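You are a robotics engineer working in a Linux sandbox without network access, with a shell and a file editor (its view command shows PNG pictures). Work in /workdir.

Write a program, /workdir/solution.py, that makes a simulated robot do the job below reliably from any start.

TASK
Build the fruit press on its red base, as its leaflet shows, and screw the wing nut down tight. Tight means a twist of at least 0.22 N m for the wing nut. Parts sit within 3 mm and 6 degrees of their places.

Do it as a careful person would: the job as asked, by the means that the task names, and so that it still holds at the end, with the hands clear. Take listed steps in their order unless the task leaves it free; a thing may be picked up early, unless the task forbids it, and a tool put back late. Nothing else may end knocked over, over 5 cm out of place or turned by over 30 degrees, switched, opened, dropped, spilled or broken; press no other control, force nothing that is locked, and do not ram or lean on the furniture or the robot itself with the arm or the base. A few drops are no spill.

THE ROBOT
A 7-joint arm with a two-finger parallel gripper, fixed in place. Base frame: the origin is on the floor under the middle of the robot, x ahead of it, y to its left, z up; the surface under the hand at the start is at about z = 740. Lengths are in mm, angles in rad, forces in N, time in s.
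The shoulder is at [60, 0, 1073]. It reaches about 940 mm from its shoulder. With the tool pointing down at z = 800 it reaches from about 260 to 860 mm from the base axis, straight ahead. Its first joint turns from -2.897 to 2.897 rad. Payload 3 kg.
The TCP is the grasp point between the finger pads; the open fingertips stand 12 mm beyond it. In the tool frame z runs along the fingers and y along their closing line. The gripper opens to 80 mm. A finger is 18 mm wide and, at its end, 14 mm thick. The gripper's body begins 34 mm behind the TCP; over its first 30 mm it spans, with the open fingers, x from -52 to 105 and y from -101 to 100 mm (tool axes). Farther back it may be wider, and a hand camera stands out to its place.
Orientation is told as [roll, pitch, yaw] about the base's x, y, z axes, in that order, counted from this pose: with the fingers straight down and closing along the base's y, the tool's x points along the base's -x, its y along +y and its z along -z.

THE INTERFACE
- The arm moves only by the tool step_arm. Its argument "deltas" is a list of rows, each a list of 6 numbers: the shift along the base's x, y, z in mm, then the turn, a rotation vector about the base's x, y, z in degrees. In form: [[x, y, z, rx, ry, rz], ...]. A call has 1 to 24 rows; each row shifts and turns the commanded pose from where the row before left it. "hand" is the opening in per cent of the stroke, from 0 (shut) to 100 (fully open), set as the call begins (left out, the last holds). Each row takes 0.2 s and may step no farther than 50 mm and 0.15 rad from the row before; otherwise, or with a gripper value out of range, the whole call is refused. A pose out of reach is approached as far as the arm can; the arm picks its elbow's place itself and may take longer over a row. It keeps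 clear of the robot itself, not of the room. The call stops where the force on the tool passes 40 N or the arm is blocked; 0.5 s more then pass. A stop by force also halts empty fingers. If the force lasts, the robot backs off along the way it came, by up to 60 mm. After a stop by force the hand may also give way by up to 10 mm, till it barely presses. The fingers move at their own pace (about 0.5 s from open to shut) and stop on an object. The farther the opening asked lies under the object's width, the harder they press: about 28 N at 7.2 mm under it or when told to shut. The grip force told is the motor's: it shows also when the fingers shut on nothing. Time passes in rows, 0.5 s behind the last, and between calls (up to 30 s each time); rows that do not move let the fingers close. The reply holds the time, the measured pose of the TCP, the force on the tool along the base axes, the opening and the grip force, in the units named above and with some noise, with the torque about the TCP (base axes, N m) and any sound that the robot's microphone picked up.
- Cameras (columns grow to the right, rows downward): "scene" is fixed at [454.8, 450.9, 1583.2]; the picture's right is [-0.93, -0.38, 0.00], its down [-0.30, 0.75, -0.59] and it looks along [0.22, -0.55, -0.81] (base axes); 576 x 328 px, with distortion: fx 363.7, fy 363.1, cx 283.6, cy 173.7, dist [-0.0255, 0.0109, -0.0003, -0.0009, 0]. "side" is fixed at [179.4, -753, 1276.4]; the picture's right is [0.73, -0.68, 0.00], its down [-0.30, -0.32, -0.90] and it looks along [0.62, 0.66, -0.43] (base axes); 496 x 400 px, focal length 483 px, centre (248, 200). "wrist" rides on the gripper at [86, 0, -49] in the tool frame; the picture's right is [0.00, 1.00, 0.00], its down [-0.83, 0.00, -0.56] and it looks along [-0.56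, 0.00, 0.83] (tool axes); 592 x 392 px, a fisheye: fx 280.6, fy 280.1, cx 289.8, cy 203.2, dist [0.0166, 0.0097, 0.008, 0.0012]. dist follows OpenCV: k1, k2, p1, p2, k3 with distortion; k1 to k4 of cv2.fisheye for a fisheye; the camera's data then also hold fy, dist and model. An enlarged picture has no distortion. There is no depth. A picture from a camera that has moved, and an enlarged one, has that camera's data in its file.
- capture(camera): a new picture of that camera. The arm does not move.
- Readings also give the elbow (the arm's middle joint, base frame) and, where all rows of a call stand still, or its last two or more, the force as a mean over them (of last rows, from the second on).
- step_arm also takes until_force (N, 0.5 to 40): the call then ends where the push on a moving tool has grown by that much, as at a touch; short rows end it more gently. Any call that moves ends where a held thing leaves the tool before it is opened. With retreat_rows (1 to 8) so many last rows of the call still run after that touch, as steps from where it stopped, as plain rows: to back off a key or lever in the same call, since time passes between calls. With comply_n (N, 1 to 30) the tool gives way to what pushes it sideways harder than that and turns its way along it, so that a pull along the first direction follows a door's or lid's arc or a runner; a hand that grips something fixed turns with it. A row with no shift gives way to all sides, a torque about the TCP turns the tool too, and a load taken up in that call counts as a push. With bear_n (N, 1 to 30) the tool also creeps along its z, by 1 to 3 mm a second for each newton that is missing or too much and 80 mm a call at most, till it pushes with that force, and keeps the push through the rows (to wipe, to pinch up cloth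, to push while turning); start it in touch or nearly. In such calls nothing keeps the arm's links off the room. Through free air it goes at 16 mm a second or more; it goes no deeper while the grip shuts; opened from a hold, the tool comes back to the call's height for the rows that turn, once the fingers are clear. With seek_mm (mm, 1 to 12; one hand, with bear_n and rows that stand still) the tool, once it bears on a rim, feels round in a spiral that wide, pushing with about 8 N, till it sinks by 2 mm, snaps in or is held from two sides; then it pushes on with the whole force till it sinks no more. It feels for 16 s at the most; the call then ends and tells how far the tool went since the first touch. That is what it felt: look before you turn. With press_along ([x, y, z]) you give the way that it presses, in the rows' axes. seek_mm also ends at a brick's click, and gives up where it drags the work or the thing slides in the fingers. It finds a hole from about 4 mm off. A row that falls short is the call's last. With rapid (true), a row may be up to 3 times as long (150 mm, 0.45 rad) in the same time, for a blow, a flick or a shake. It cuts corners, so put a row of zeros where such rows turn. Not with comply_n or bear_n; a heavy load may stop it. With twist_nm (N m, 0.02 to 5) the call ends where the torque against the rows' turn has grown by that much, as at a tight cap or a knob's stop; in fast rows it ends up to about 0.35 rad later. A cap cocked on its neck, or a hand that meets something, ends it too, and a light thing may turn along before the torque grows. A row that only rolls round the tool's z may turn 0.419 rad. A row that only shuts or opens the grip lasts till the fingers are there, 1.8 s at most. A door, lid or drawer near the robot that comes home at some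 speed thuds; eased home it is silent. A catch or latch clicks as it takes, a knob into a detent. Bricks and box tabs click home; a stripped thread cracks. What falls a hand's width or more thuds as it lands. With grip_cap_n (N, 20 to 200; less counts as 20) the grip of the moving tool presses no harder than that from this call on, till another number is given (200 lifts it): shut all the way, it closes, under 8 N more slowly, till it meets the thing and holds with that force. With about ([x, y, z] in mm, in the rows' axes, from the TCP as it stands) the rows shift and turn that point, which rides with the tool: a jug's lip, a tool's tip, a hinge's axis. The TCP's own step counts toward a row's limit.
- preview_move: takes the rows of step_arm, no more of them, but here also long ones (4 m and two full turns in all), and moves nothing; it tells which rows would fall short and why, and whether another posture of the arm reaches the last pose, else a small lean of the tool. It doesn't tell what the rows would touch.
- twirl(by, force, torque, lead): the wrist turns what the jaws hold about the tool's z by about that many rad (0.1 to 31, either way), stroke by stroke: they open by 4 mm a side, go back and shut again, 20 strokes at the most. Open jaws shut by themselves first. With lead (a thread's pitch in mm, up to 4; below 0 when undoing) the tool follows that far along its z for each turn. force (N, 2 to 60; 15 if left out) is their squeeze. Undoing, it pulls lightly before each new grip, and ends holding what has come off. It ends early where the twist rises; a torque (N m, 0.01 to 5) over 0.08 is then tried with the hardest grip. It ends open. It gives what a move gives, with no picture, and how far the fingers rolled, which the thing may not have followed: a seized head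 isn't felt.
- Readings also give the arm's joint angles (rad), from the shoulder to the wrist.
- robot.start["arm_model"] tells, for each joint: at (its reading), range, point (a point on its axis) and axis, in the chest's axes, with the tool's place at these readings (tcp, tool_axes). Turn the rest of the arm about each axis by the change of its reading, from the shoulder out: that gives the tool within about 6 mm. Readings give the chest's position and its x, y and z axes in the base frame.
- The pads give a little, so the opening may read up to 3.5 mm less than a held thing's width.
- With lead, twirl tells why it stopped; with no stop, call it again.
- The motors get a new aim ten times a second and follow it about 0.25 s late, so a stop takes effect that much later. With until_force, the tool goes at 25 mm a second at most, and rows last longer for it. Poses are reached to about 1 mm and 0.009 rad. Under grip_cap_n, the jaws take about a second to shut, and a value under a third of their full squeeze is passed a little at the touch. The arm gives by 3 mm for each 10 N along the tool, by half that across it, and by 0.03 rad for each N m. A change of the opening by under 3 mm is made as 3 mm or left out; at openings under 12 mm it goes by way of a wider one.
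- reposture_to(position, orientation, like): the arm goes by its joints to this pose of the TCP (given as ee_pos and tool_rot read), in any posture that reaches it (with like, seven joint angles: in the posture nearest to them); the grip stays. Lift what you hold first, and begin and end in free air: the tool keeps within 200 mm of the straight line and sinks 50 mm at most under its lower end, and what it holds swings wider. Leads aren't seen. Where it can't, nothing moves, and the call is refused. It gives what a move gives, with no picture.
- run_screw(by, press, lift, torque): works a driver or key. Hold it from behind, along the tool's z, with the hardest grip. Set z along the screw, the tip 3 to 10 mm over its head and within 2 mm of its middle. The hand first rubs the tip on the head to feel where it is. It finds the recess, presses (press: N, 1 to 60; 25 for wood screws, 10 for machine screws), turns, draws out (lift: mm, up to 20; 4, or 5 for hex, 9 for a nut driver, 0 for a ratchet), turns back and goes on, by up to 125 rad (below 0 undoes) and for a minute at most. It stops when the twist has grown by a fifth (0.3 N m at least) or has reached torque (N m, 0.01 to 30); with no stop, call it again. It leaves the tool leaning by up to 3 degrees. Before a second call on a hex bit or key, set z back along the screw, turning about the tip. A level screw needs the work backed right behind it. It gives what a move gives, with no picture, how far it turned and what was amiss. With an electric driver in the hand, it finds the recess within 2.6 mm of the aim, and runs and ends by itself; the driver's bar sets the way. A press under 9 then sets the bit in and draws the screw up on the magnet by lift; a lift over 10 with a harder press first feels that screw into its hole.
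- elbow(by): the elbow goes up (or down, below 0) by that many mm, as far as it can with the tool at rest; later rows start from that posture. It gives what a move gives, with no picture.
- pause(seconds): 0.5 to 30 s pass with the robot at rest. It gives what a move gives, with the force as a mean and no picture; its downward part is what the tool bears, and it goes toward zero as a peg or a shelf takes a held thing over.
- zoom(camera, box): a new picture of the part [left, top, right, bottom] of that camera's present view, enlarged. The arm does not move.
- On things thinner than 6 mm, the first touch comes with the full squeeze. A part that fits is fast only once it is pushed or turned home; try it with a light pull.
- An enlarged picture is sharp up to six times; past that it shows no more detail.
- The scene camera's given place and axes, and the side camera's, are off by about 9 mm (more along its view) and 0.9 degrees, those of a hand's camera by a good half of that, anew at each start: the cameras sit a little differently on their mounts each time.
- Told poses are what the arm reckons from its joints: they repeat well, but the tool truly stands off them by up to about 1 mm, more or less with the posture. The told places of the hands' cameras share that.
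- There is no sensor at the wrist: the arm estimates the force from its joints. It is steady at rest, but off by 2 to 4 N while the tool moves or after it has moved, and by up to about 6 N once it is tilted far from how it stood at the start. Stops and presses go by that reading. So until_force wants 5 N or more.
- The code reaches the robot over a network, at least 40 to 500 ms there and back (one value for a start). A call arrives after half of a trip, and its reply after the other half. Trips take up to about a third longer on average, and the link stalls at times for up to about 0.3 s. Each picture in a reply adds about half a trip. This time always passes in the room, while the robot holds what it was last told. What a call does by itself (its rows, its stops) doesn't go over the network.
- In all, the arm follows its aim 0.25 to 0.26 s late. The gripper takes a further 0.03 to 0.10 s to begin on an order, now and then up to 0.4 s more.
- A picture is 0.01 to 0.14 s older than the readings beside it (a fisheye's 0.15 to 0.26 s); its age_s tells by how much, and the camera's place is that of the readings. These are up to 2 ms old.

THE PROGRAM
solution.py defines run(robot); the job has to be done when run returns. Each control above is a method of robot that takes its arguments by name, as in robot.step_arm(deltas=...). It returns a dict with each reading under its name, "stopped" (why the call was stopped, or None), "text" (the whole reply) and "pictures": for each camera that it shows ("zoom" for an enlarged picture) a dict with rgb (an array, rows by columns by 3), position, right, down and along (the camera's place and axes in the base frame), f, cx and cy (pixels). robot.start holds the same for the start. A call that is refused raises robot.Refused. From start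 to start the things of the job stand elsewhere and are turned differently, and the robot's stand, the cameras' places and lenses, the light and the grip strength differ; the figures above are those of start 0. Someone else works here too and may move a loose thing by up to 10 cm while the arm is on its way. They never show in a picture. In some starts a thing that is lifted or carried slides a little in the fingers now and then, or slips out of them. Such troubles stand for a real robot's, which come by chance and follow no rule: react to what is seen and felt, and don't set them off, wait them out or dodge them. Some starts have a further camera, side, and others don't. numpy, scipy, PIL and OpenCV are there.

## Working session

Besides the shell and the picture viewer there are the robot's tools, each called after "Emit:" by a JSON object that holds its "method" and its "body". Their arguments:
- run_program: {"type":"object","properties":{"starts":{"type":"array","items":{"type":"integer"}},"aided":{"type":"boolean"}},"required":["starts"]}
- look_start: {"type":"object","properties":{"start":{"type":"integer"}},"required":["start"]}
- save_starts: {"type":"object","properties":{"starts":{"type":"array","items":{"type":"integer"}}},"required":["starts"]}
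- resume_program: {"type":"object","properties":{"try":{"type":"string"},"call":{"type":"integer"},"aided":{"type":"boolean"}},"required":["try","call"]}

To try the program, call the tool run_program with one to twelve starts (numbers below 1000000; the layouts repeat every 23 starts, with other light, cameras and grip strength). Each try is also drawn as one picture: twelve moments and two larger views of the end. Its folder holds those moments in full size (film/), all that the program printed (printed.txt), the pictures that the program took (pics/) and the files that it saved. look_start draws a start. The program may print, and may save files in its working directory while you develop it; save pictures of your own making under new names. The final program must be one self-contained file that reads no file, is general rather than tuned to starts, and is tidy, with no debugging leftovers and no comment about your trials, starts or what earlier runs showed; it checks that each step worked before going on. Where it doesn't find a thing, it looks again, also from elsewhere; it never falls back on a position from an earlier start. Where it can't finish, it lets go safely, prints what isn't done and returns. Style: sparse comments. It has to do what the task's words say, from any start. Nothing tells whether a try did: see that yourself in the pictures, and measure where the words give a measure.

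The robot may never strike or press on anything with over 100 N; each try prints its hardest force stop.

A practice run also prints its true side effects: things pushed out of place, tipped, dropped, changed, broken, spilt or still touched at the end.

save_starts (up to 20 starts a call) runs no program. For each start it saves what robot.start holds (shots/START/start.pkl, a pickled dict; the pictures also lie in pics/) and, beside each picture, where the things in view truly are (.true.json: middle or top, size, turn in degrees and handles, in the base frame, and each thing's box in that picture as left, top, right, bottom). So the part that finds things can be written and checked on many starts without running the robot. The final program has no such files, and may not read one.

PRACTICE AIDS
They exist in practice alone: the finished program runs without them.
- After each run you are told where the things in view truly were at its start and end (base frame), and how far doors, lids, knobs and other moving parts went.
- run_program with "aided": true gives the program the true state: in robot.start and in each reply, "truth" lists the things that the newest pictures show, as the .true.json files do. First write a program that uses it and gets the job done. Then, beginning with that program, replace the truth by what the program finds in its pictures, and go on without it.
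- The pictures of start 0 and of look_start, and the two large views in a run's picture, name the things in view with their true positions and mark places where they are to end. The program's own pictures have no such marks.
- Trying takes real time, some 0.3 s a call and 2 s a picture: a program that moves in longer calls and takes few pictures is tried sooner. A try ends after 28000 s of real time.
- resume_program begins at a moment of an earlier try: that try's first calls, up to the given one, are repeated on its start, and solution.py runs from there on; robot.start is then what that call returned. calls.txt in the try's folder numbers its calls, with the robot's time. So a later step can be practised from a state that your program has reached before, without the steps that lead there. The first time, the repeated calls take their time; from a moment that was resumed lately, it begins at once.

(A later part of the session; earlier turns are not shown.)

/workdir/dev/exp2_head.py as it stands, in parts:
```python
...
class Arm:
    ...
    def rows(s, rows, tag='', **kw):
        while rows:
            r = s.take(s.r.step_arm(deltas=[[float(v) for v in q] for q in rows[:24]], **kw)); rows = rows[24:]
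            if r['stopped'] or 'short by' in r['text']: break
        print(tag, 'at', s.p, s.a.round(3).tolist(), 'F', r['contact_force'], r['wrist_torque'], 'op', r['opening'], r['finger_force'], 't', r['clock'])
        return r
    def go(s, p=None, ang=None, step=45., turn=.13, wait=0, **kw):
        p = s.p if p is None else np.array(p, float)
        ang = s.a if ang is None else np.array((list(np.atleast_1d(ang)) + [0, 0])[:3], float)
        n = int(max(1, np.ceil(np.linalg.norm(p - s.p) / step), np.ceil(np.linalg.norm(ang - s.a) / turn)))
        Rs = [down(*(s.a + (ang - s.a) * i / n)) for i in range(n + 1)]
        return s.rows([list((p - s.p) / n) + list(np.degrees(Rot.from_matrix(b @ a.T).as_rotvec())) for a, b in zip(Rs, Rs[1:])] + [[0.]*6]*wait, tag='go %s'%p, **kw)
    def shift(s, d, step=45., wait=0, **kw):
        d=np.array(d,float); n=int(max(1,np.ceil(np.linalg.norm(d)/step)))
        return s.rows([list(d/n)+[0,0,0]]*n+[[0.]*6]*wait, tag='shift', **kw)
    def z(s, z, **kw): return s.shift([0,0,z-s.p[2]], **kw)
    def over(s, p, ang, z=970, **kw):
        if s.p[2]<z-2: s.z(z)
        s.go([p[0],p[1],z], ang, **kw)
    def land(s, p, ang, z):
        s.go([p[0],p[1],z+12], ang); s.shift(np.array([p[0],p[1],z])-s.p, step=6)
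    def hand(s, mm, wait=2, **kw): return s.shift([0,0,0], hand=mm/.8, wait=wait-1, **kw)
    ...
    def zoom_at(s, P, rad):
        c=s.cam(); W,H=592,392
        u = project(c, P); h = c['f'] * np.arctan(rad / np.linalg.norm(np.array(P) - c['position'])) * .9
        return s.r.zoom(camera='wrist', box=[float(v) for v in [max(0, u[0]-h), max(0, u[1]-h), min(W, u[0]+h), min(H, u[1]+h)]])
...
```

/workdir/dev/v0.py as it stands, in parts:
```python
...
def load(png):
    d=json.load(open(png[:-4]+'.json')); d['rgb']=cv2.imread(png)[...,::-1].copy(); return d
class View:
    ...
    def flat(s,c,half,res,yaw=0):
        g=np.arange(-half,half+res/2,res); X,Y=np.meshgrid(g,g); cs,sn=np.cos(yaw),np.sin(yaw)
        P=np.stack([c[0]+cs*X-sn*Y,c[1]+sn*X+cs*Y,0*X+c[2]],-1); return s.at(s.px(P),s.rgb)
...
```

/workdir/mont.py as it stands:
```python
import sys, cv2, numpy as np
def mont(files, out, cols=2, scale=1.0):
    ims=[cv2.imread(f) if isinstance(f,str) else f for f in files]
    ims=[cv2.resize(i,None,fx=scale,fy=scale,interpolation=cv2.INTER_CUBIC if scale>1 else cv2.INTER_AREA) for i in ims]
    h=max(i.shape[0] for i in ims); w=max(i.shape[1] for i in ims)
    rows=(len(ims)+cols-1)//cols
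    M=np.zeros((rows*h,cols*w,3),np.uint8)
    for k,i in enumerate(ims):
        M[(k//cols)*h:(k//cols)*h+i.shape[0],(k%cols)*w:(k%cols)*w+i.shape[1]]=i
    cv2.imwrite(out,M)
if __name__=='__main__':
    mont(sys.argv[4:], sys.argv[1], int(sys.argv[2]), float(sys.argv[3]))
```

Emit:
{"method": "resume_program", "body": {"try": "012_start1", "call": 251, "aided": true}}

```text
start 1: the program ran to its end; ended at 541 s after 73 calls; force stops 1, the hardest at 40 N; side effects: none; picture: runs/013_start1/film.png
truly, at the start (base frame, mm): oak stave middle [688.0, 187.0, 788.0], turned 145.0 degrees; oak stave middle [666.0, 156.0, 788.0], turned 145.0 degrees; oak stave middle [644.0, 124.0, 788.0], turned 145.0 degrees; oak stave middle [622.0, 93.0, 788.0], turned 145.0 degrees; oak stave middle [600.0, 62.0, 788.0], turned 145.0 degrees; oak stave middle [726.0, 160.0, 788.0], turned 145.0 degrees; oak stave middle [704.0, 129.0, 788.0], turned 145.0 degrees; oak stave middle [682.0, 98.0, 788.0], turned 145.0 degrees; oak stave middle [660.0, 67.0, 788.0], turned 145.0 degrees; oak stave middle [638.0, 36.0, 788.0], turned 145.0 degrees; strainer plate middle [379.0, -283.0, 748.0], turned -81.0 degrees; pressing plate middle [558.0, -309.0, 753.0], turned -76.0 degrees; pressing block middle [655.0, -457.0, 752.0], turned -127.0 degrees; pressing block middle [717.0, -210.0, 752.0], turned -154.0 degrees; thrust collar middle [518.0, -473.0, 744.0], turned -103.0 degrees; top hoop middle [407.0, -99.0, 746.0], turned 172.0 degrees
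truly, at the end (base frame, mm): oak stave middle [596.0, -106.0, 812.0], turned 108.0 degrees; oak stave middle [647.0, -123.0, 812.0], turned -144.0 degrees; oak stave middle [647.0, -177.0, 812.0], turned -36.0 degrees; oak stave middle [596.0, -193.0, 812.0], turned -108.0 degrees; oak stave middle [564.0, -150.0, 812.0], turned -180.0 degrees; oak stave middle [624.0, -106.0, 812.0], turned 72.0 degrees; oak stave middle [656.0, -150.0, 812.0], turned 0.0 degrees; oak stave middle [624.0, -194.0, 812.0], turned -72.0 degrees; oak stave middle [573.0, -177.0, 812.0], turned -144.0 degrees; oak stave middle [573.0, -123.0, 812.0], turned 144.0 degrees; strainer plate middle [610.0, -150.0, 778.0], turned -81.0 degrees; pressing plate middle [610.0, -150.0, 799.0], turned -76.0 degrees; pressing block middle [610.0, -149.0, 824.0], turned -126.0 degrees; pressing block middle [610.0, -150.0, 848.0], turned -153.0 degrees; thrust collar middle [609.0, -150.0, 864.0], turned -104.0 degrees; top hoop middle [611.0, -150.0, 854.0], turned 173.0 degrees
 [488.  -37.  799.8] [-0.002, -0.005, 0.0] F [0.9, 0.5, -2.5] [0.08, -0.09, 0.04] op 19.8 23.4 t 429.5
shift at [487.8 -38.1 960.1] [-0.004, -0.005, 0.0] F [-0.1, 0.3, -3.4] [0.04, 0.02, 0.12] op 19.8 22.7 t 431.2
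go [ 611.06 -103.84  960.  ] at [ 611.8 -103.5  959.8] [0.002, -0.007, 0.0] F [-0.1, 1.1, -1.8] [-0.18, -0.03, -0.01] op 19.8 23.1 t 433.1
go [ 611.06 -103.84  942.  ] at [ 610.9 -103.4  942.7] [0.002, 0.002, 0.0] F [0.9, 0.4, -2.7] [-0.11, 0.05, 0.15] op 19.8 22.6 t 434.2
shift at [ 611.4 -103.8  929.7] [0.002, 0.002, 0.0] F [-0.1, 0.6, -0.8] [-0.02, -0.01, 0.25] op 19.8 23.1 t 435.7
shift at [ 610.7 -104.6  879.8] [0.002, 0.002, 0.0] F [0.0, -0.8, -2.3] [0.12, -0.18, 0.08] op 19.8 23.0 t 437.7
   NOTE ["stopped in row 9: the force on the tool changed by as much as was asked; the commanded pose now lies on the row's line, as far along as the tool got"]
shift at [ 611.3 -103.8  866. ] [-0.002, 0.002, -0.004] F [1.1, 1.2, 1.2] [-0.24, -0.01, -0.02] op 19.8 23.0 t 440.6
shift at [ 611.3 -104.   866. ] [0.007, 0.002, -0.004] F [1.3, 0.6, -1.1] [-0.17, -0.04, 0.05] op 23.8 0.0 t 442.6
shift at [ 610.6 -103.9  959.8] [0.007, 0.0, -0.004] F [2.2, -0.8, -1.5] [0.18, 0.09, -0.16] op 23.8 0.0 t 444.1
shift at [ 610.9 -104.6  969.2] [0.007, 0.002, -0.004] F [1.0, 0.9, -0.6] [0.0, 0.05, -0.06] op 23.8 0.1 t 445.2
go [ 611.06 -150.34  970.  ] at [ 611.  -149.8  970.7] [0.0, 0.006, 0.0] F [0.5, 1.5, -0.6] [-0.13, 0.08, -0.02] op 80.0 0.1 t 447.0
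[{'name': 'top hoop', 'centre': [611.0, -150.0, 853.0], 'size': [113.0, 113.0, 13.0], 'yaw': 173.0, 'tilt': 0, 'foot_top_z': [847.0, 860.0]}]
shift at [ 611.4 -149.1  890.1] [0.0, 0.007, 0.0] F [2.5, 0.4, -0.7] [0.01, 0.2, 0.15] op 80.0 0.0 t 449.5
   NOTE ["stopped in row 11: the force on the tool changed by as much as was asked; the commanded pose now lies on the row's line, as far along as the tool got"]
shift at [ 612.2 -150.1  872.7] [0.0, 0.002, 0.0] F [1.2, 1.2, -1.5] [-0.27, 0.16, 0.1] op 80.0 0.2 t 453.1
[{'name': 'top hoop', 'centre': [611.0, -150.0, 853.0], 'size': [113.0, 113.0, 13.0], 'yaw': 173.0, 'tilt': 0, 'foot_top_z': [847.0, 860.0]}]
shift at [ 611.1 -150.4  970.9] [-0.002, 0.001, -0.002] F [0.7, 0.1, -3.1] [-0.18, -0.03, -0.06] op 33.6 0.0 t 535.9
go [422.8  73.6 970. ] at [422.5  74.1 969.9] [0.002, -0.002, -0.005] F [1.2, 0.1, -1.5] [0.22, -0.01, -0.13] op 80.0 0.1 t 538.2
go [422.8  73.6 800. ] at [423.7  73.2 800.3] [-0.002, 0.004, 0.01] F [0.8, 0.6, 0.1] [0.07, -0.04, 0.0] op 80.0 0.1 t 539.9
```

```bash
cd /workdir; tail -2 runs/013_start1/calls.txt; f=$(ls runs/013_start1/pics/*zoom.png | tail -1); python3 - <<E
import sys; sys.path.insert(0,'dev')
from v0 import *
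v=View(load('$f'),np.load('dev/x3.npy')[-6:])
a=v.flat([422.8,73.6,762],40,.16); cv2.imwrite('pics/m2.png',a[::-1,:,::-1])
E
f=($(ls runs/013_start1/pics/*zoom.png)); python3 mont.py pics/m1.png 4 0.6 pics/m2.png ${f[-6]} ${f[-5]} ${f[-2]}
```

```text
323 539.9 s step_arm
324 540.3 s zoom
```

View /workdir/pics/m1.png

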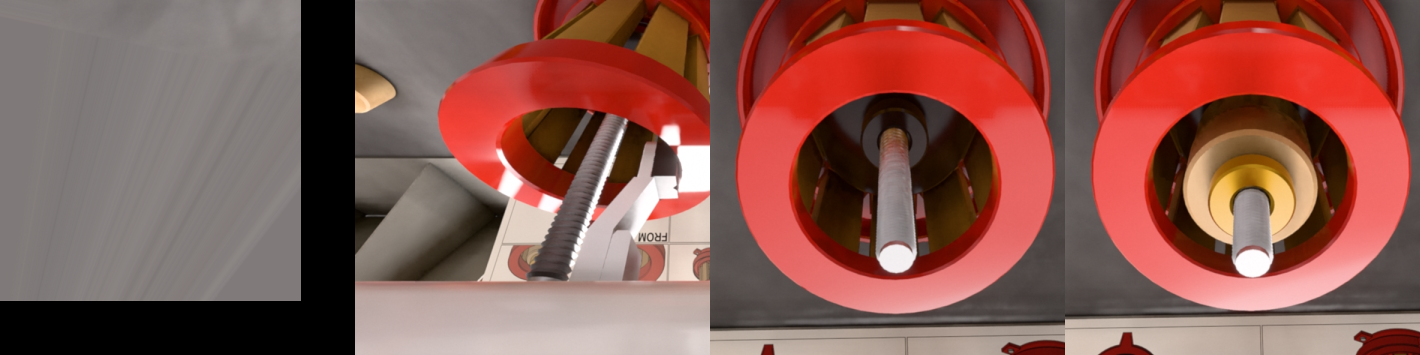

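```bash
cd /workdir; f=$(ls runs/013_start1/pics/*zoom.png | tail -1); python3 - <<E
import sys; sys.path.insert(0,'dev')
from v0 import *
print(np.load('dev/x3.npy').round(2))
v=View(load('$f'),np.array([-2.85,-0.53,2.92,0.32,0.15,0.22]))
a=v.flat([422.8,73.6,762],40,.16); cv2.imwrite('pics/m2.png',a[::-1,:,::-1])
E
```

```text
[ 6.1106e+02 -1.5034e+02  7.8422e+02  0.0000e+00 -2.8500e+00 -5.3000e-01
  2.9200e+00  3.2000e-01  1.5000e-01  2.2000e-01  4.6000e+01  1.3190e+01
  2.5210e+01  5.6970e+01  3.6870e+01]
```

View /workdir/pics/m2.png

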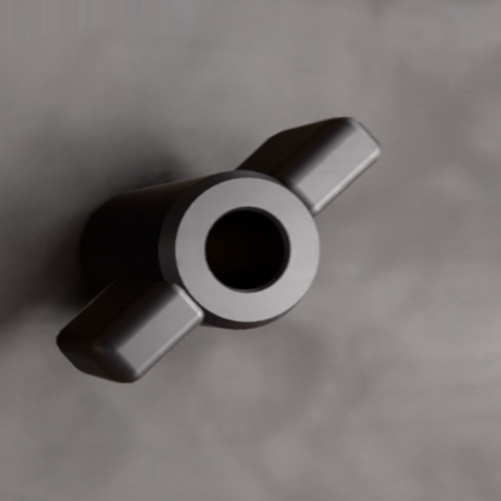

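```bash
cd /workdir; cat dev/exp2_head.py > solution.py; cat >> solution.py <<'E'
import io, contextlib
def quiet(): return contextlib.redirect_stdout(io.StringIO())
def main(a):
    B = np.array([611.06,-150.34,784.2]); P=np.array([422.4,73.8,0])
    with quiet():
        a.land(P,.79,785); a.hand(44); a.z(757,step=6,until_force=8)
    a.hand(0); a.z(800,step=10)
    with quiet():
        a.over(B,2.2,z=950); a.land(B,2.2,927)
    a.zoom_at(a.p,45)
    a.z(905,step=2,until_force=6); a.zoom_at(a.p,45)
    for k in range(6):
        for q in range(2):
            a.rows([[0,0,0,0,0,-22.5]]*4,tag='turn',bear_n=5)
        a.zoom_at(a.p,45)
        with quiet():
            a.hand(72); a.rows([[0,0,0,0,0,22.5]]*8)
        a.hand(0)
E
```

```text
(no output)
```

Emit:
{"method": "resume_program", "body": {"try": "013_start1", "call": 324, "aided": true}}

```text
start 1: the program ran to its end; ended at 630 s after 49 calls; force stops 0; side effects: fp collar is still touched; picture: runs/014_start1/film.png
truly, at the start (base frame, mm): oak stave middle [688.0, 187.0, 788.0], turned 145.0 degrees; oak stave middle [666.0, 156.0, 788.0], turned 145.0 degrees; oak stave middle [644.0, 124.0, 788.0], turned 145.0 degrees; oak stave middle [622.0, 93.0, 788.0], turned 145.0 degrees; oak stave middle [600.0, 62.0, 788.0], turned 145.0 degrees; oak stave middle [726.0, 160.0, 788.0], turned 145.0 degrees; oak stave middle [704.0, 129.0, 788.0], turned 145.0 degrees; oak stave middle [682.0, 98.0, 788.0], turned 145.0 degrees; oak stave middle [660.0, 67.0, 788.0], turned 145.0 degrees; oak stave middle [638.0, 36.0, 788.0], turned 145.0 degrees; strainer plate middle [379.0, -283.0, 748.0], turned -81.0 degrees; pressing plate middle [558.0, -309.0, 753.0], turned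 -76.0 degrees; pressing block middle [655.0, -457.0, 752.0], turned -127.0 degrees; pressing block middle [717.0, -210.0, 752.0], turned -154.0 degrees; thrust collar middle [518.0, -473.0, 744.0], turned -103.0 degrees; top hoop middle [407.0, -99.0, 746.0], turned 172.0 degrees
truly, at the end (base frame, mm): oak stave middle [596.0, -106.0, 812.0], turned 108.0 degrees; oak stave middle [647.0, -123.0, 812.0], turned -144.0 degrees; oak stave middle [647.0, -177.0, 812.0], turned -36.0 degrees; oak stave middle [596.0, -193.0, 812.0], turned -108.0 degrees; oak stave middle [564.0, -150.0, 812.0], turned -180.0 degrees; oak stave middle [624.0, -106.0, 812.0], turned 72.0 degrees; oak stave middle [656.0, -150.0, 812.0], turned 0.0 degrees; oak stave middle [624.0, -194.0, 812.0], turned -72.0 degrees; oak stave middle [573.0, -177.0, 812.0], turned -144.0 degrees; oak stave middle [573.0, -123.0, 812.0], turned 144.0 degrees; pressing plate middle [610.0, -150.0, 799.0], turned -76.0 degrees; pressing block middle [611.0, -149.0, 824.0], turned -126.0 degrees; pressing block middle [610.0, -150.0, 848.0], turned -153.0 degrees; thrust collar middle [611.0, -150.0, 865.0], turned -99.0 degrees; top hoop middle [611.0, -150.0, 854.0], turned 173.0 degrees; wing nut middle [610.0, -150.0, 886.0], turned -54.0 degrees
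   NOTE ['2.79 times; it has an f, cx and cy of its own']
shift at [422.1  74.1 756.5] [0.789, 0.0, 0.004] F [1.5, 0.5, -0.1] [-0.16, 0.04, 0.09] op 24.8 22.8 t 549.2
shift at [421.9  73.6 800.2] [0.79, 0.0, 0.005] F [0.6, 0.2, -3.7] [-0.03, 0.12, -0.1] op 24.8 23.2 t 551.2
shift at [ 611.1 -150.5  904.8] [2.201, 0.002, -0.002] F [0.6, 0.4, -0.8] [0.12, -0.04, -0.03] op 24.6 22.3 t 562.5
turn at [ 610.5 -150.1  896.2] [0.625, -0.004, 0.002] F [-4.5, 1.9, 2.5] [0.01, -0.02, 0.06] op 24.6 23.0 t 565.1
turn at [ 610.4 -149.8  895.6] [-0.948, -0.001, 0.002] F [-3.4, 2.2, 2.0] [-0.17, -0.11, 0.11] op 24.6 22.6 t 567.3
shift at [ 611.  -151.   893.9] [2.196, 0.0, 0.0] F [-0.7, -1.9, -1.1] [-0.01, 0.11, -0.15] op 24.6 22.8 t 574.0
turn at [ 609.4 -150.8  893.7] [0.632, -0.002, 0.002] F [-8.3, 1.6, 4.7] [-0.04, 0.0, -0.06] op 24.6 22.6 t 576.0
turn at [ 609.8 -149.   893.1] [-0.939, 0.0, 0.002] F [-9.2, 4.1, 5.1] [-0.1, -0.1, 0.12] op 24.6 23.1 t 578.0
shift at [ 610.5 -150.6  891.5] [2.201, -0.004, -0.003] F [-1.7, -0.4, -1.8] [0.0, -0.04, 0.1] op 24.6 23.1 t 585.6
turn at [ 609.8 -150.6  891.3] [0.632, -0.005, -0.002] F [-5.8, 2.0, 4.6] [-0.08, 0.07, 0.1] op 24.6 22.8 t 587.6
turn at [ 610.1 -149.6  890.6] [-0.939, -0.003, 0.0] F [-8.3, 3.3, 3.7] [-0.04, 0.03, 0.17] op 24.6 23.1 t 589.6
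shift at [ 610.8 -150.6  889.6] [2.201, 0.0, -0.002] F [-1.7, -0.3, -1.4] [0.12, -0.03, 0.03] op 24.6 23.2 t 596.6
turn at [ 609.8 -150.3  888.9] [0.634, -0.002, -0.002] F [-7.2, 0.0, 4.4] [0.16, -0.16, 0.14] op 24.6 23.1 t 598.7
turn at [ 610.  -149.5  888.5] [-0.942, 0.0, 0.0] F [-9.8, 2.5, 6.1] [0.07, -0.33, 0.21] op 24.6 23.4 t 600.6
shift at [ 611.  -151.   886.4] [2.199, -0.002, -0.002] F [-1.1, -1.0, -1.2] [-0.03, 0.05, 0.11] op 24.6 22.8 t 607.4
turn at [ 609.4 -150.9  886.1] [0.632, -0.003, -0.002] F [-8.3, 0.5, 3.4] [-0.14, 0.07, 0.04] op 24.6 23.0 t 609.4
turn at [ 609.8 -149.   885.4] [-0.939, -0.003, 0.0] F [-9.6, 2.9, 4.9] [-0.19, -0.22, 0.04] op 24.6 22.6 t 611.4
shift at [ 611.  -150.9  883.1] [2.197, -0.004, 0.0] F [-1.8, 0.9, -1.5] [-0.08, 0.01, 0.12] op 24.6 22.9 t 618.5
turn at [ 609.7 -150.6  882.9] [0.628, -0.005, 0.0] F [-5.6, 2.4, 4.4] [0.02, 0.15, 0.13] op 24.6 22.6 t 620.5
turn at [ 609.7 -149.4  882.3] [-0.937, -0.003, 0.002] F [-8.6, 4.1, 5.2] [0.05, -0.16, 0.02] op 24.6 22.3 t 622.5
shift at [ 611.2 -150.4  880.6] [2.199, 0.0, 0.002] F [0.9, 0.2, -1.2] [0.02, 0.09, -0.05] op 28.2 22.5 t 629.4
```

```bash
cd /workdir; cut -c1-220 runs/014_start1/printed.txt | head -20;  f=($(ls runs/014_start1/pics/*zoom.png)); python3 mont.py pics/m1.png 4 0.6 ${f[-8]} ${f[-7]} ${f[-6]} ${f[-1]}
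```

```text
   NOTE ['2.79 times; it has an f, cx and cy of its own']
shift at [422.1  74.1 756.5] [0.789, 0.0, 0.004] F [1.5, 0.5, -0.1] [-0.16, 0.04, 0.09] op 24.8 22.8 t 549.2
shift at [421.9  73.6 800.2] [0.79, 0.0, 0.005] F [0.6, 0.2, -3.7] [-0.03, 0.12, -0.1] op 24.8 23.2 t 551.2
shift at [ 611.1 -150.5  904.8] [2.201, 0.002, -0.002] F [0.6, 0.4, -0.8] [0.12, -0.04, -0.03] op 24.6 22.3 t 562.5
turn at [ 610.5 -150.1  896.2] [0.625, -0.004, 0.002] F [-4.5, 1.9, 2.5] [0.01, -0.02, 0.06] op 24.6 23.0 t 565.1
turn at [ 610.4 -149.8  895.6] [-0.948, -0.001, 0.002] F [-3.4, 2.2, 2.0] [-0.17, -0.11, 0.11] op 24.6 22.6 t 567.3
shift at [ 611.  -151.   893.9] [2.196, 0.0, 0.0] F [-0.7, -1.9, -1.1] [-0.01, 0.11, -0.15] op 24.6 22.8 t 574.0
turn at [ 609.4 -150.8  893.7] [0.632, -0.002, 0.002] F [-8.3, 1.6, 4.7] [-0.04, 0.0, -0.06] op 24.6 22.6 t 576.0
turn at [ 609.8 -149.   893.1] [-0.939, 0.0, 0.002] F [-9.2, 4.1, 5.1] [-0.1, -0.1, 0.12] op 24.6 23.1 t 578.0
shift at [ 610.5 -150.6  891.5] [2.201, -0.004, -0.003] F [-1.7, -0.4, -1.8] [0.0, -0.04, 0.1] op 24.6 23.1 t 585.6
turn at [ 609.8 -150.6  891.3] [0.632, -0.005, -0.002] F [-5.8, 2.0, 4.6] [-0.08, 0.07, 0.1] op 24.6 22.8 t 587.6
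turn at [ 610.1 -149.6  890.6] [-0.939, -0.003, 0.0] F [-8.3, 3.3, 3.7] [-0.04, 0.03, 0.17] op 24.6 23.1 t 589.6
shift at [ 610.8 -150.6  889.6] [2.201, 0.0, -0.002] F [-1.7, -0.3, -1.4] [0.12, -0.03, 0.03] op 24.6 23.2 t 596.6
turn at [ 609.8 -150.3  888.9] [0.634, -0.002, -0.002] F [-7.2, 0.0, 4.4] [0.16, -0.16, 0.14] op 24.6 23.1 t 598.7
turn at [ 610.  -149.5  888.5] [-0.942, 0.0, 0.0] F [-9.8, 2.5, 6.1] [0.07, -0.33, 0.21] op 24.6 23.4 t 600.6
shift at [ 611.  -151.   886.4] [2.199, -0.002, -0.002] F [-1.1, -1.0, -1.2] [-0.03, 0.05, 0.11] op 24.6 22.8 t 607.4
turn at [ 609.4 -150.9  886.1] [0.632, -0.003, -0.002] F [-8.3, 0.5, 3.4] [-0.14, 0.07, 0.04] op 24.6 23.0 t 609.4
turn at [ 609.8 -149.   885.4] [-0.939, -0.003, 0.0] F [-9.6, 2.9, 4.9] [-0.19, -0.22, 0.04] op 24.6 22.6 t 611.4
shift at [ 611.  -150.9  883.1] [2.197, -0.004, 0.0] F [-1.8, 0.9, -1.5] [-0.08, 0.01, 0.12] op 24.6 22.9 t 618.5
turn at [ 609.7 -150.6  882.9] [0.628, -0.005, 0.0] F [-5.6, 2.4, 4.4] [0.02, 0.15, 0.13] op 24.6 22.6 t 620.5
```

View /workdir/pics/m1.png

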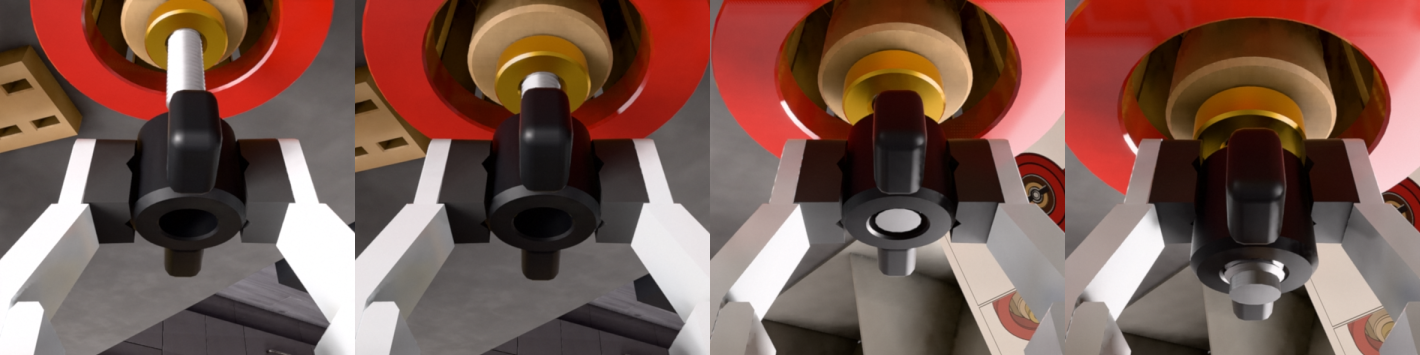

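```bash
cd /workdir; tail -1 runs/014_start1/calls.txt; cat dev/exp2_head.py > solution.py; cat >> solution.py <<'E'
import io, contextlib
def quiet(): return contextlib.redirect_stdout(io.StringIO())
def nut(a): return [(t['centre'],t['yaw'],t['size'],t['foot_top_z']) for t in a.r.capture(camera='wrist')['truth'] if 'nut' in t['name']]
def main(a):
    B = np.array([611.06,-150.34,784.2])
    with quiet(): a.hand(72); a.land(B,2.2,888)
    print(nut(a))
    for k in range(8):
        with quiet():
            a.hand(0)
            r=a.rows([[0,0,-1.75/24,0,0,-15]]*12,twist_nm=.2)
        print(k,a.p,a.a[0].round(2),r['contact_force'],r['wrist_torque'],r['stopped'],nut(a))
        if r['stopped']: break
        with quiet():
            a.hand(72); a.go([B[0],B[1],a.p[2]],2.2,turn=.14)
    for k in range(22):
        with quiet(): r=a.rows([[0,0,0,0,0,-2.5]]+[[0]*6]*2)
        print(k,a.a[0].round(3),r['wrist_torque'],r['opening'],[l for l in r['text'].split('\n') if 'heard' in l],nut(a) if k%3==0 else '')
    a.hand(72); print(nut(a))
E
```

```text
373 629.4 s step_arm
```

Emit:
{"method": "resume_program", "body": {"try": "014_start1", "call": 373, "aided": true}}

```text
start 1: the program ran to its end; ended at 693 s after 44 calls; force stops 0; side effects: none; picture: runs/015_start1/film.png
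truly, at the start (base frame, mm): oak stave middle [688.0, 187.0, 788.0], turned 145.0 degrees; oak stave middle [666.0, 156.0, 788.0], turned 145.0 degrees; oak stave middle [644.0, 124.0, 788.0], turned 145.0 degrees; oak stave middle [622.0, 93.0, 788.0], turned 145.0 degrees; oak stave middle [600.0, 62.0, 788.0], turned 145.0 degrees; oak stave middle [726.0, 160.0, 788.0], turned 145.0 degrees; oak stave middle [704.0, 129.0, 788.0], turned 145.0 degrees; oak stave middle [682.0, 98.0, 788.0], turned 145.0 degrees; oak stave middle [660.0, 67.0, 788.0], turned 145.0 degrees; oak stave middle [638.0, 36.0, 788.0], turned 145.0 degrees; strainer plate middle [379.0, -283.0, 748.0], turned -81.0 degrees; pressing plate middle [558.0, -309.0, 753.0], turned -76.0 degrees; pressing block middle [655.0, -457.0, 752.0], turned -127.0 degrees; pressing block middle [717.0, -210.0, 752.0], turned -154.0 degrees; thrust collar middle [518.0, -473.0, 744.0], turned -103.0 degrees; top hoop middle [407.0, -99.0, 746.0], turned 172.0 degrees
truly, at the end (base frame, mm): oak stave middle [596.0, -106.0, 812.0], turned 108.0 degrees; oak stave middle [647.0, -177.0, 812.0], turned -36.0 degrees; oak stave middle [596.0, -193.0, 812.0], turned -108.0 degrees; oak stave middle [564.0, -150.0, 812.0], turned -180.0 degrees; oak stave middle [624.0, -106.0, 812.0], turned 72.0 degrees; oak stave middle [656.0, -150.0, 812.0], turned 0.0 degrees; oak stave middle [624.0, -194.0, 812.0], turned -72.0 degrees; oak stave middle [573.0, -177.0, 812.0], turned -144.0 degrees; oak stave middle [573.0, -123.0, 812.0], turned 144.0 degrees; pressing plate middle [610.0, -150.0, 799.0], turned -76.0 degrees; pressing block middle [610.0, -149.0, 824.0], turned -126.0 degrees; pressing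 block middle [610.0, -150.0, 848.0], turned -153.0 degrees; thrust collar middle [611.0, -150.0, 864.0], turned -99.0 degrees; top hoop middle [611.0, -150.0, 854.0], turned 173.0 degrees; wing nut middle [610.0, -150.0, 884.0], turned 56.0 degrees; fruit press leaflet middle [878.0, -138.0, 873.0], turned -89.0 degrees
[([610.0, -150.0, 886.0], -54.0, [58.0, 25.0, 22.0], [875.0, 897.0])]
0 [ 610.  -149.1  887.8] -0.95 [-3.6, 3.8, 0.6] [-0.14, 0.2, 0.25] None [([610.0, -150.0, 885.0], 126.0, [58.0, 25.0, 22.0], [874.0, 896.0])]
1 [ 611.5 -152.7  887.6] 1.95 [1.7, 1.6, -1.2] [0.01, 0.04, 0.03] stopped in row 3: the torque grew by the amount asked; the commanded pose is now the measured one [([610.0, -150.0, 885.0], 111.0, [58.0, 25.0, 22.0], [874.0, 896.0])]
0 1.904 [-0.17, -0.1, 0.07] 24.6 [] [([610.0, -150.0, 885.0], 109.0, [58.0, 25.0, 22.0], [874.0, 896.0])]
1 1.857 [-0.07, -0.09, -0.03] 24.6 [] 
2 1.819 [-0.21, -0.13, -0.04] 24.6 [] 
3 1.775 [0.01, -0.11, -0.02] 24.6 [] [([610.0, -150.0, 885.0], 101.0, [58.0, 25.0, 22.0], [874.0, 896.0])]
4 1.729 [-0.04, -0.12, -0.08] 24.6 [] 
5 1.688 [0.09, -0.16, -0.04] 24.6 [] 
6 1.64 [0.05, -0.03, -0.03] 24.6 [] [([610.0, -150.0, 884.0], 94.0, [58.0, 25.0, 22.0], [873.0, 895.0])]
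7 1.599 [-0.06, -0.05, -0.03] 24.6 [] 
8 1.553 [-0.06, -0.19, -0.03] 24.6 [] 
9 1.515 [-0.05, -0.15, 0.05] 24.6 [] [([610.0, -150.0, 884.0], 86.0, [58.0, 25.0, 22.0], [873.0, 895.0])]
10 1.47 [-0.08, -0.1, 0.04] 24.6 [] 
11 1.426 [0.19, -0.05, 0.0] 24.6 [] 
12 1.383 [0.17, -0.07, 0.02] 24.6 [] [([610.0, -150.0, 884.0], 79.0, [58.0, 25.0, 22.0], [873.0, 895.0])]
13 1.338 [-0.11, 0.05, 0.0] 24.6 [] 
14 1.295 [0.17, 0.25, 0.02] 24.6 [] 
15 1.25 [0.07, 0.08, 0.05] 24.6 [] [([610.0, -150.0, 884.0], 71.0, [58.0, 25.0, 22.0], [873.0, 895.0])]
16 1.204 [-0.02, -0.02, 0.05] 24.6 [] 
17 1.164 [0.17, -0.02, 0.05] 24.6 [] 
18 1.119 [0.0, 0.25, 0.1] 24.6 [] [([610.0, -150.0, 884.0], 64.0, [58.0, 25.0, 22.0], [873.0, 895.0])]
19 1.073 [0.4, 0.29, 0.03] 24.6 [] 
20 1.035 [0.19, 0.2, 0.03] 24.6 [] 
21 0.988 [0.24, 0.08, 0.03] 24.6 [] [([610.0, -150.0, 884.0], 56.0, [58.0, 25.0, 22.0], [873.0, 895.0])]
shift at [ 608.9 -152.2  887.3] [0.988, 0.0, -0.002] F [1.4, 0.5, -1.4] [0.1, 0.04, -0.03] op 72.0 0.2 t 692.1
[([610.0, -150.0, 884.0], 56.0, [58.0, 25.0, 22.0], [873.0, 895.0])]
```

```bash
cd /workdir; cut -c1-260 runs/015_start1/printed.txt | head -14
```

```text
[([610.0, -150.0, 886.0], -54.0, [58.0, 25.0, 22.0], [875.0, 897.0])]
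0 [ 610.  -149.1  887.8] -0.95 [-3.6, 3.8, 0.6] [-0.14, 0.2, 0.25] None [([610.0, -150.0, 885.0], 126.0, [58.0, 25.0, 22.0], [874.0, 896.0])]
1 [ 611.5 -152.7  887.6] 1.95 [1.7, 1.6, -1.2] [0.01, 0.04, 0.03] stopped in row 3: the torque grew by the amount asked; the commanded pose is now the measured one [([610.0, -150.0, 885.0], 111.0, [58.0, 25.0, 22.0], [874.0, 896.0])]
0 1.904 [-0.17, -0.1, 0.07] 24.6 [] [([610.0, -150.0, 885.0], 109.0, [58.0, 25.0, 22.0], [874.0, 896.0])]
1 1.857 [-0.07, -0.09, -0.03] 24.6 [] 
2 1.819 [-0.21, -0.13, -0.04] 24.6 [] 
3 1.775 [0.01, -0.11, -0.02] 24.6 [] [([610.0, -150.0, 885.0], 101.0, [58.0, 25.0, 22.0], [874.0, 896.0])]
4 1.729 [-0.04, -0.12, -0.08] 24.6 [] 
5 1.688 [0.09, -0.16, -0.04] 24.6 [] 
6 1.64 [0.05, -0.03, -0.03] 24.6 [] [([610.0, -150.0, 884.0], 94.0, [58.0, 25.0, 22.0], [873.0, 895.0])]
7 1.599 [-0.06, -0.05, -0.03] 24.6 [] 
8 1.553 [-0.06, -0.19, -0.03] 24.6 [] 
9 1.515 [-0.05, -0.15, 0.05] 24.6 [] [([610.0, -150.0, 884.0], 86.0, [58.0, 25.0, 22.0], [873.0, 895.0])]
10 1.47 [-0.08, -0.1, 0.04] 24.6 [] 
```

```bash
cd /workdir; tail -1 runs/015_start1/calls.txt; cat dev/exp2_head.py > solution.py; cat >> solution.py <<'E'
import io, contextlib
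def quiet(): return contextlib.redirect_stdout(io.StringIO())
def nut(a): return [(t['centre'],t['yaw']) for t in a.r.capture(camera='wrist')['truth'] if 'nut' in t['name']]
def settle(a,Q):
    for i in range(5):
        if abs(Q-a.p).max()<.5: break
        a.shift((Q-a.p)*.8)
def main(a):
    B = np.array([610.6,-150.3,784.2]); z=885; yaw=.988
    for k in range(9):
        with quiet():
            a.hand(72); a.go([B[0],B[1],z],yaw,turn=.14); settle(a,np.array([B[0],B[1],z]))
            a.hand(0); t0=a.state['wrist_torque']
            r=a.rows([[0,0,-1.75/24,0,0,-15]]*(12 if k else 8)+[[0]*6]*2,twist_nm=.33)
        print(k,a.p,a.a[0].round(2),r['contact_force'],t0,r['wrist_torque'],r['stopped'],nut(a))
        if r['stopped']: break
        z-=.8; yaw=a.a[0]+np.pi
    for k in range(25):
        with quiet(): r=a.rows([[0,0,0,0,0,-2.5]]+[[0]*6]*2)
        print(k,a.a[0].round(3),r['wrist_torque'],r['opening'],[l for l in r['text'].split('\n') if 'heard' in l],nut(a) if k%3==0 else '')
    print(r['text'][:900])
    a.hand(72); print(nut(a))
E
```

```text
417 692.5 s capture
```

Emit:
{"method": "resume_program", "body": {"try": "015_start1", "call": 417, "aided": true}}

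```text
start 1: the program ran to its end; ended at 814 s after 71 calls; force stops 0; side effects: none; picture: runs/016_start1/film.png
truly, at the start (base frame, mm): oak stave middle [688.0, 187.0, 788.0], turned 145.0 degrees; oak stave middle [666.0, 156.0, 788.0], turned 145.0 degrees; oak stave middle [644.0, 124.0, 788.0], turned 145.0 degrees; oak stave middle [622.0, 93.0, 788.0], turned 145.0 degrees; oak stave middle [600.0, 62.0, 788.0], turned 145.0 degrees; oak stave middle [726.0, 160.0, 788.0], turned 145.0 degrees; oak stave middle [704.0, 129.0, 788.0], turned 145.0 degrees; oak stave middle [682.0, 98.0, 788.0], turned 145.0 degrees; oak stave middle [660.0, 67.0, 788.0], turned 145.0 degrees; oak stave middle [638.0, 36.0, 788.0], turned 145.0 degrees; strainer plate middle [379.0, -283.0, 748.0], turned -81.0 degrees; pressing plate middle [558.0, -309.0, 753.0], turned -76.0 degrees; pressing block middle [655.0, -457.0, 752.0], turned -127.0 degrees; pressing block middle [717.0, -210.0, 752.0], turned -154.0 degrees; thrust collar middle [518.0, -473.0, 744.0], turned -103.0 degrees; top hoop middle [407.0, -99.0, 746.0], turned 172.0 degrees
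truly, at the end (base frame, mm): oak stave middle [596.0, -106.0, 812.0], turned 108.0 degrees; oak stave middle [647.0, -123.0, 812.0], turned -144.0 degrees; oak stave middle [647.0, -177.0, 812.0], turned -36.0 degrees; oak stave middle [596.0, -193.0, 812.0], turned -108.0 degrees; oak stave middle [564.0, -150.0, 812.0], turned -180.0 degrees; oak stave middle [624.0, -106.0, 812.0], turned 72.0 degrees; oak stave middle [624.0, -194.0, 812.0], turned -72.0 degrees; oak stave middle [573.0, -177.0, 812.0], turned -144.0 degrees; oak stave middle [573.0, -123.0, 812.0], turned 144.0 degrees; pressing plate middle [610.0, -149.0, 799.0], turned -104.0 degrees; pressing block middle [610.0, -149.0, 824.0], turned -155.0 degrees; pressing block middle [609.0, -149.0, 848.0], turned 178.0 degrees; thrust collar middle [611.0, -150.0, 864.0], turned -176.0 degrees; top hoop middle [611.0, -150.0, 854.0], turned 173.0 degrees; wing nut middle [610.0, -150.0, 880.0], turned -21.0 degrees; fruit press leaflet middle [878.0, -138.0, 873.0], turned -89.0 degrees
50.0, 884.0], -64.0)]
1 [ 610.3 -149.9  883.8] -1.11 [-1.5, 0.9, 2.1] [0.12, -0.01, -0.11] [0.09, -0.2, 0.1] None [([610.0, -150.0, 883.0], 116.0)]
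2 [ 610.2 -150.1  882.2] -1.11 [1.6, -0.7, -1.5] [0.07, 0.06, -0.08] [0.22, 0.06, 0.13] None [([610.0, -150.0, 882.0], -64.0)]
3 [ 610.3 -149.8  881.7] -1.11 [-4.2, 4.6, -0.3] [-0.19, -0.13, 0.05] [-0.32, 0.0, 0.11] None [([610.0, -150.0, 881.0], 116.0)]
4 [ 610.1 -150.2  881.7] 0.72 [2.0, -0.5, -2.1] [0.02, -0.02, -0.04] [0.15, 0.08, -0.03] stopped in row 6: the torque grew by the amount asked; the commanded pose is now the measured one [([610.0, -150.0, 881.0], 41.0)]
0 0.679 [0.27, 0.38, 0.07] 24.6 [] [([610.0, -150.0, 881.0], 39.0)]
1 0.634 [0.11, -0.18, 0.05] 24.6 [] 
2 0.595 [-0.08, -0.26, 0.0] 24.6 [] 
3 0.548 [-0.17, -0.29, 0.01] 24.6 [] [([610.0, -150.0, 881.0], 31.0)]
4 0.503 [0.12, 0.26, -0.04] 24.6 [] 
5 0.459 [-0.04, 0.07, -0.02] 24.6 [] 
6 0.414 [-0.15, -0.3, 0.08] 24.6 [] [([610.0, -150.0, 881.0], 24.0)]
7 0.373 [0.36, 0.06, -0.03] 24.6 [] 
8 0.328 [0.22, 0.24, -0.01] 24.6 [] 
9 0.283 [0.4, 0.27, 0.03] 24.6 [] [([610.0, -150.0, 881.0], 16.0)]
10 0.244 [0.36, 0.08, 0.04] 24.6 [] 
11 0.199 [0.36, -0.03, 0.0] 24.6 [] 
12 0.154 [0.07, -0.23, 0.01] 24.6 [] [([610.0, -150.0, 881.0], 9.0)]
13 0.115 [0.27, -0.24, 0.03] 24.6 [] 
14 0.071 [0.02, -0.3, 0.1] 24.6 [] 
15 0.026 [0.1, -0.18, -0.03] 24.6 [] [([610.0, -150.0, 881.0], 1.0)]
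16 -0.019 [0.5, 0.03, 0.04] 24.6 [] 
17 -0.063 [0.15, 0.05, -0.02] 24.6 [] 
18 -0.11 [-0.1, -0.11, 0.08] 24.6 [] [([610.0, -150.0, 880.0], -6.0)]
19 -0.15 [-0.16, -0.18, 0.14] 24.6 [] 
20 -0.195 [0.14, -0.13, 0.15] 24.6 [] 
21 -0.235 [0.25, -0.01, 0.09] 24.6 [] [([610.0, -150.0, 880.0], -14.0)]
22 -0.283 [0.19, 0.16, 0.09] 24.6 [] 
23 -0.327 [0.03, -0.16, 0.04] 24.6 [] 
24 -0.366 [0.06, 0.01, -0.04] 24.6 [] [([610.0, -150.0, 880.0], -21.0)]
clock: 810.5
ee_pos: [610.0, -149.8, 881.7]
tool_rot: [0.0, -0.004, -0.366]
contact_force: [2.7, -1.0, -0.8]
mean force: [1.94, -0.37, -0.29]
wrist_torque: [0.06, 0.01, -0.04]
opening: 24.6
finger_force: 22.8
joint angles: [0.106, 0.365, -0.374, 2.147, 0.213, 0.661, -0.047]
elbow: [247.0, -10.1, 1340.9]
joints allow a turn about the tool's z of: [2.618, -3.84]
chest position: [-0.1, -0.0, 1072.9]
chest axes: [[1.0, 0.0, 0.0], [0.0, 1.0, 0.0], [0.0, 0.0, 1.0]]
stops so far: 1, the hardest at 40 N
shift at [ 610.3 -149.8  882. ] [-0.366, -0.004, 0.002] F [0.9, 0.3, -0.5] [0.09, 0.06, 0.01] op 72.0 0.0 t 812.8
[([610.0, -150.0, 880.0], -21.0)]
```

```bash
cd /workdir; tail -1 runs/016_start1/calls.txt; python3 - <<'E'
s=open('solution.py').read()
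s=s[:s.index('def main')]+'''def main(a):
    B = np.array([610.6,-150.3,784.2]); z=883; yaw=-.366+np.pi
    for k in range(2):
        with quiet():
            a.hand(72); a.go([B[0],B[1],z],yaw,turn=.14); settle(a,np.array([B[0],B[1],z]))
            a.hand(0); t0=a.state['wrist_torque']
        for j in range(24):
            with quiet(): r=a.rows([[0,0,0,0,0,-2.5]]*3+[[0]*6]*2)
            print(k,a.a[0].round(2),r['wrist_torque'][2],r['contact_force'][2],r['opening'],r['finger_force'],[l for l in r['text'].split('\\n') if 'heard' in l] or '',nut(a) if j%2==0 else '',r['stopped'] or '')
            if abs(r['wrist_torque'][2])>1.3: break
        else:
            yaw=a.a[0]+np.pi; continue
        break
    a.hand(72); print(nut(a))
'''
open('solution.py','w').write(s)
E
```

```text
488 813.2 s capture
```

Emit:
{"method": "resume_program", "body": {"try": "016_start1", "call": 488, "aided": true}}

```text
start 1: the program ran to its end; ended at 902 s after 56 calls; force stops 0; side effects: none; picture: runs/017_start1/film.png
truly, at the start (base frame, mm): oak stave middle [688.0, 187.0, 788.0], turned 145.0 degrees; oak stave middle [666.0, 156.0, 788.0], turned 145.0 degrees; oak stave middle [644.0, 124.0, 788.0], turned 145.0 degrees; oak stave middle [622.0, 93.0, 788.0], turned 145.0 degrees; oak stave middle [600.0, 62.0, 788.0], turned 145.0 degrees; oak stave middle [726.0, 160.0, 788.0], turned 145.0 degrees; oak stave middle [704.0, 129.0, 788.0], turned 145.0 degrees; oak stave middle [682.0, 98.0, 788.0], turned 145.0 degrees; oak stave middle [660.0, 67.0, 788.0], turned 145.0 degrees; oak stave middle [638.0, 36.0, 788.0], turned 145.0 degrees; strainer plate middle [379.0, -283.0, 748.0], turned -81.0 degrees; pressing plate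 middle [558.0, -309.0, 753.0], turned -76.0 degrees; pressing block middle [655.0, -457.0, 752.0], turned -127.0 degrees; pressing block middle [717.0, -210.0, 752.0], turned -154.0 degrees; thrust collar middle [518.0, -473.0, 744.0], turned -103.0 degrees; top hoop middle [407.0, -99.0, 746.0], turned 172.0 degrees
truly, at the end (base frame, mm): oak stave middle [596.0, -106.0, 812.0], turned 108.0 degrees; oak stave middle [647.0, -123.0, 812.0], turned -144.0 degrees; oak stave middle [647.0, -177.0, 812.0], turned -36.0 degrees; oak stave middle [596.0, -193.0, 812.0], turned -108.0 degrees; oak stave middle [564.0, -150.0, 812.0], turned -180.0 degrees; oak stave middle [624.0, -106.0, 812.0], turned 72.0 degrees; oak stave middle [656.0, -150.0, 812.0], turned 0.0 degrees; oak stave middle [624.0, -194.0, 812.0], turned -72.0 degrees; oak stave middle [573.0, -177.0, 812.0], turned -144.0 degrees; oak stave middle [573.0, -123.0, 812.0], turned 144.0 degrees; pressing plate middle [610.0, -149.0, 799.0], turned -104.0 degrees; pressing block middle [610.0, -149.0, 824.0], turned -155.0 degrees; pressing block middle [609.0, -149.0, 848.0], turned 178.0 degrees; thrust collar middle [611.0, -150.0, 864.0], turned -177.0 degrees; top hoop middle [611.0, -150.0, 854.0], turned 173.0 degrees; wing nut middle [610.0, -150.0, 880.0], turned 178.0 degrees
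   NOTE ['taken']
0 2.64 -0.06 -1.8 24.6 22.8  [([610.0, -150.0, 880.0], -29.0)] 
0 2.51 -0.03 -1.3 24.6 22.2   
0 2.38 -0.14 -1.0 24.6 23.1  [([610.0, -150.0, 880.0], -43.0)] 
0 2.25 -0.1 -0.2 24.6 23.2   
0 2.12 -0.03 1.1 24.6 22.9  [([610.0, -150.0, 880.0], -58.0)] 
0 1.99 0.19 -2.3 24.6 23.1   
0 1.86 0.14 -1.2 24.6 23.0  [([610.0, -150.0, 880.0], -74.0)] 
0 1.72 0.17 -1.3 24.6 23.0   
0 1.59 0.18 -1.4 24.6 22.3  [([610.0, -150.0, 880.0], -89.0)] 
0 1.47 0.04 1.2 24.6 22.6   
0 1.34 0.11 -1.4 24.6 23.1  [([610.0, -150.0, 880.0], -104.0)] 
0 1.2 0.14 -1.2 24.6 23.1   
0 1.07 0.09 -1.3 24.6 23.2  [([610.0, -150.0, 880.0], -119.0)] 
0 0.94 0.12 -2.0 24.6 23.1   
0 0.82 0.01 -1.3 24.6 23.0  [([610.0, -150.0, 880.0], -133.0)] 
0 0.68 0.31 -0.5 24.6 23.0   
0 0.56 0.19 -1.3 24.6 22.3  [([610.0, -150.0, 880.0], -148.0)] 
0 0.42 0.4 -0.5 24.6 23.6   
0 0.29 0.26 -0.6 25.2 22.9  [([610.0, -150.0, 880.0], -157.0)] 
0 0.16 0.28 -0.1 25.6 22.9   
0 0.03 0.0 -0.6 25.8 23.4  [([610.0, -150.0, 880.0], -158.0)] 
0 -0.11 0.11 -1.4 25.4 22.7   
0 -0.23 0.46 -1.9 24.8 22.7  [([610.0, -150.0, 880.0], -158.0)] 
0 -0.35 0.61 0.7 24.8 23.0   
1 2.69 0.92 -1.0 24.8 23.0  [([610.0, -150.0, 880.0], -169.0)] 
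1 2.57 1.12 -0.8 26.0 23.1   
1 2.44 1.15 -0.8 28.4 23.1  [([610.0, -150.0, 880.0], -178.0)] 
1 2.32 1.51 0.3 31.0 22.3   
shift at [ 610.9 -150.1  882.8] [2.274, 0.003, -0.005] F [1.6, 1.1, -0.4] [-0.14, 0.07, 0.02] op 71.6 0.0 t 901.6
[([610.0, -150.0, 880.0], 178.0)]
```

```bash
cd /workdir; cut -c1-200 runs/017_start1/printed.txt | head -16
```

```text
   NOTE ['taken']
0 2.64 -0.06 -1.8 24.6 22.8  [([610.0, -150.0, 880.0], -29.0)] 
0 2.51 -0.03 -1.3 24.6 22.2   
0 2.38 -0.14 -1.0 24.6 23.1  [([610.0, -150.0, 880.0], -43.0)] 
0 2.25 -0.1 -0.2 24.6 23.2   
0 2.12 -0.03 1.1 24.6 22.9  [([610.0, -150.0, 880.0], -58.0)] 
0 1.99 0.19 -2.3 24.6 23.1   
0 1.86 0.14 -1.2 24.6 23.0  [([610.0, -150.0, 880.0], -74.0)] 
0 1.72 0.17 -1.3 24.6 23.0   
0 1.59 0.18 -1.4 24.6 22.3  [([610.0, -150.0, 880.0], -89.0)] 
0 1.47 0.04 1.2 24.6 22.6   
0 1.34 0.11 -1.4 24.6 23.1  [([610.0, -150.0, 880.0], -104.0)] 
0 1.2 0.14 -1.2 24.6 23.1   
0 1.07 0.09 -1.3 24.6 23.2  [([610.0, -150.0, 880.0], -119.0)] 
0 0.94 0.12 -2.0 24.6 23.1   
0 0.82 0.01 -1.3 24.6 23.0  [([610.0, -150.0, 880.0], -133.0)] 
```

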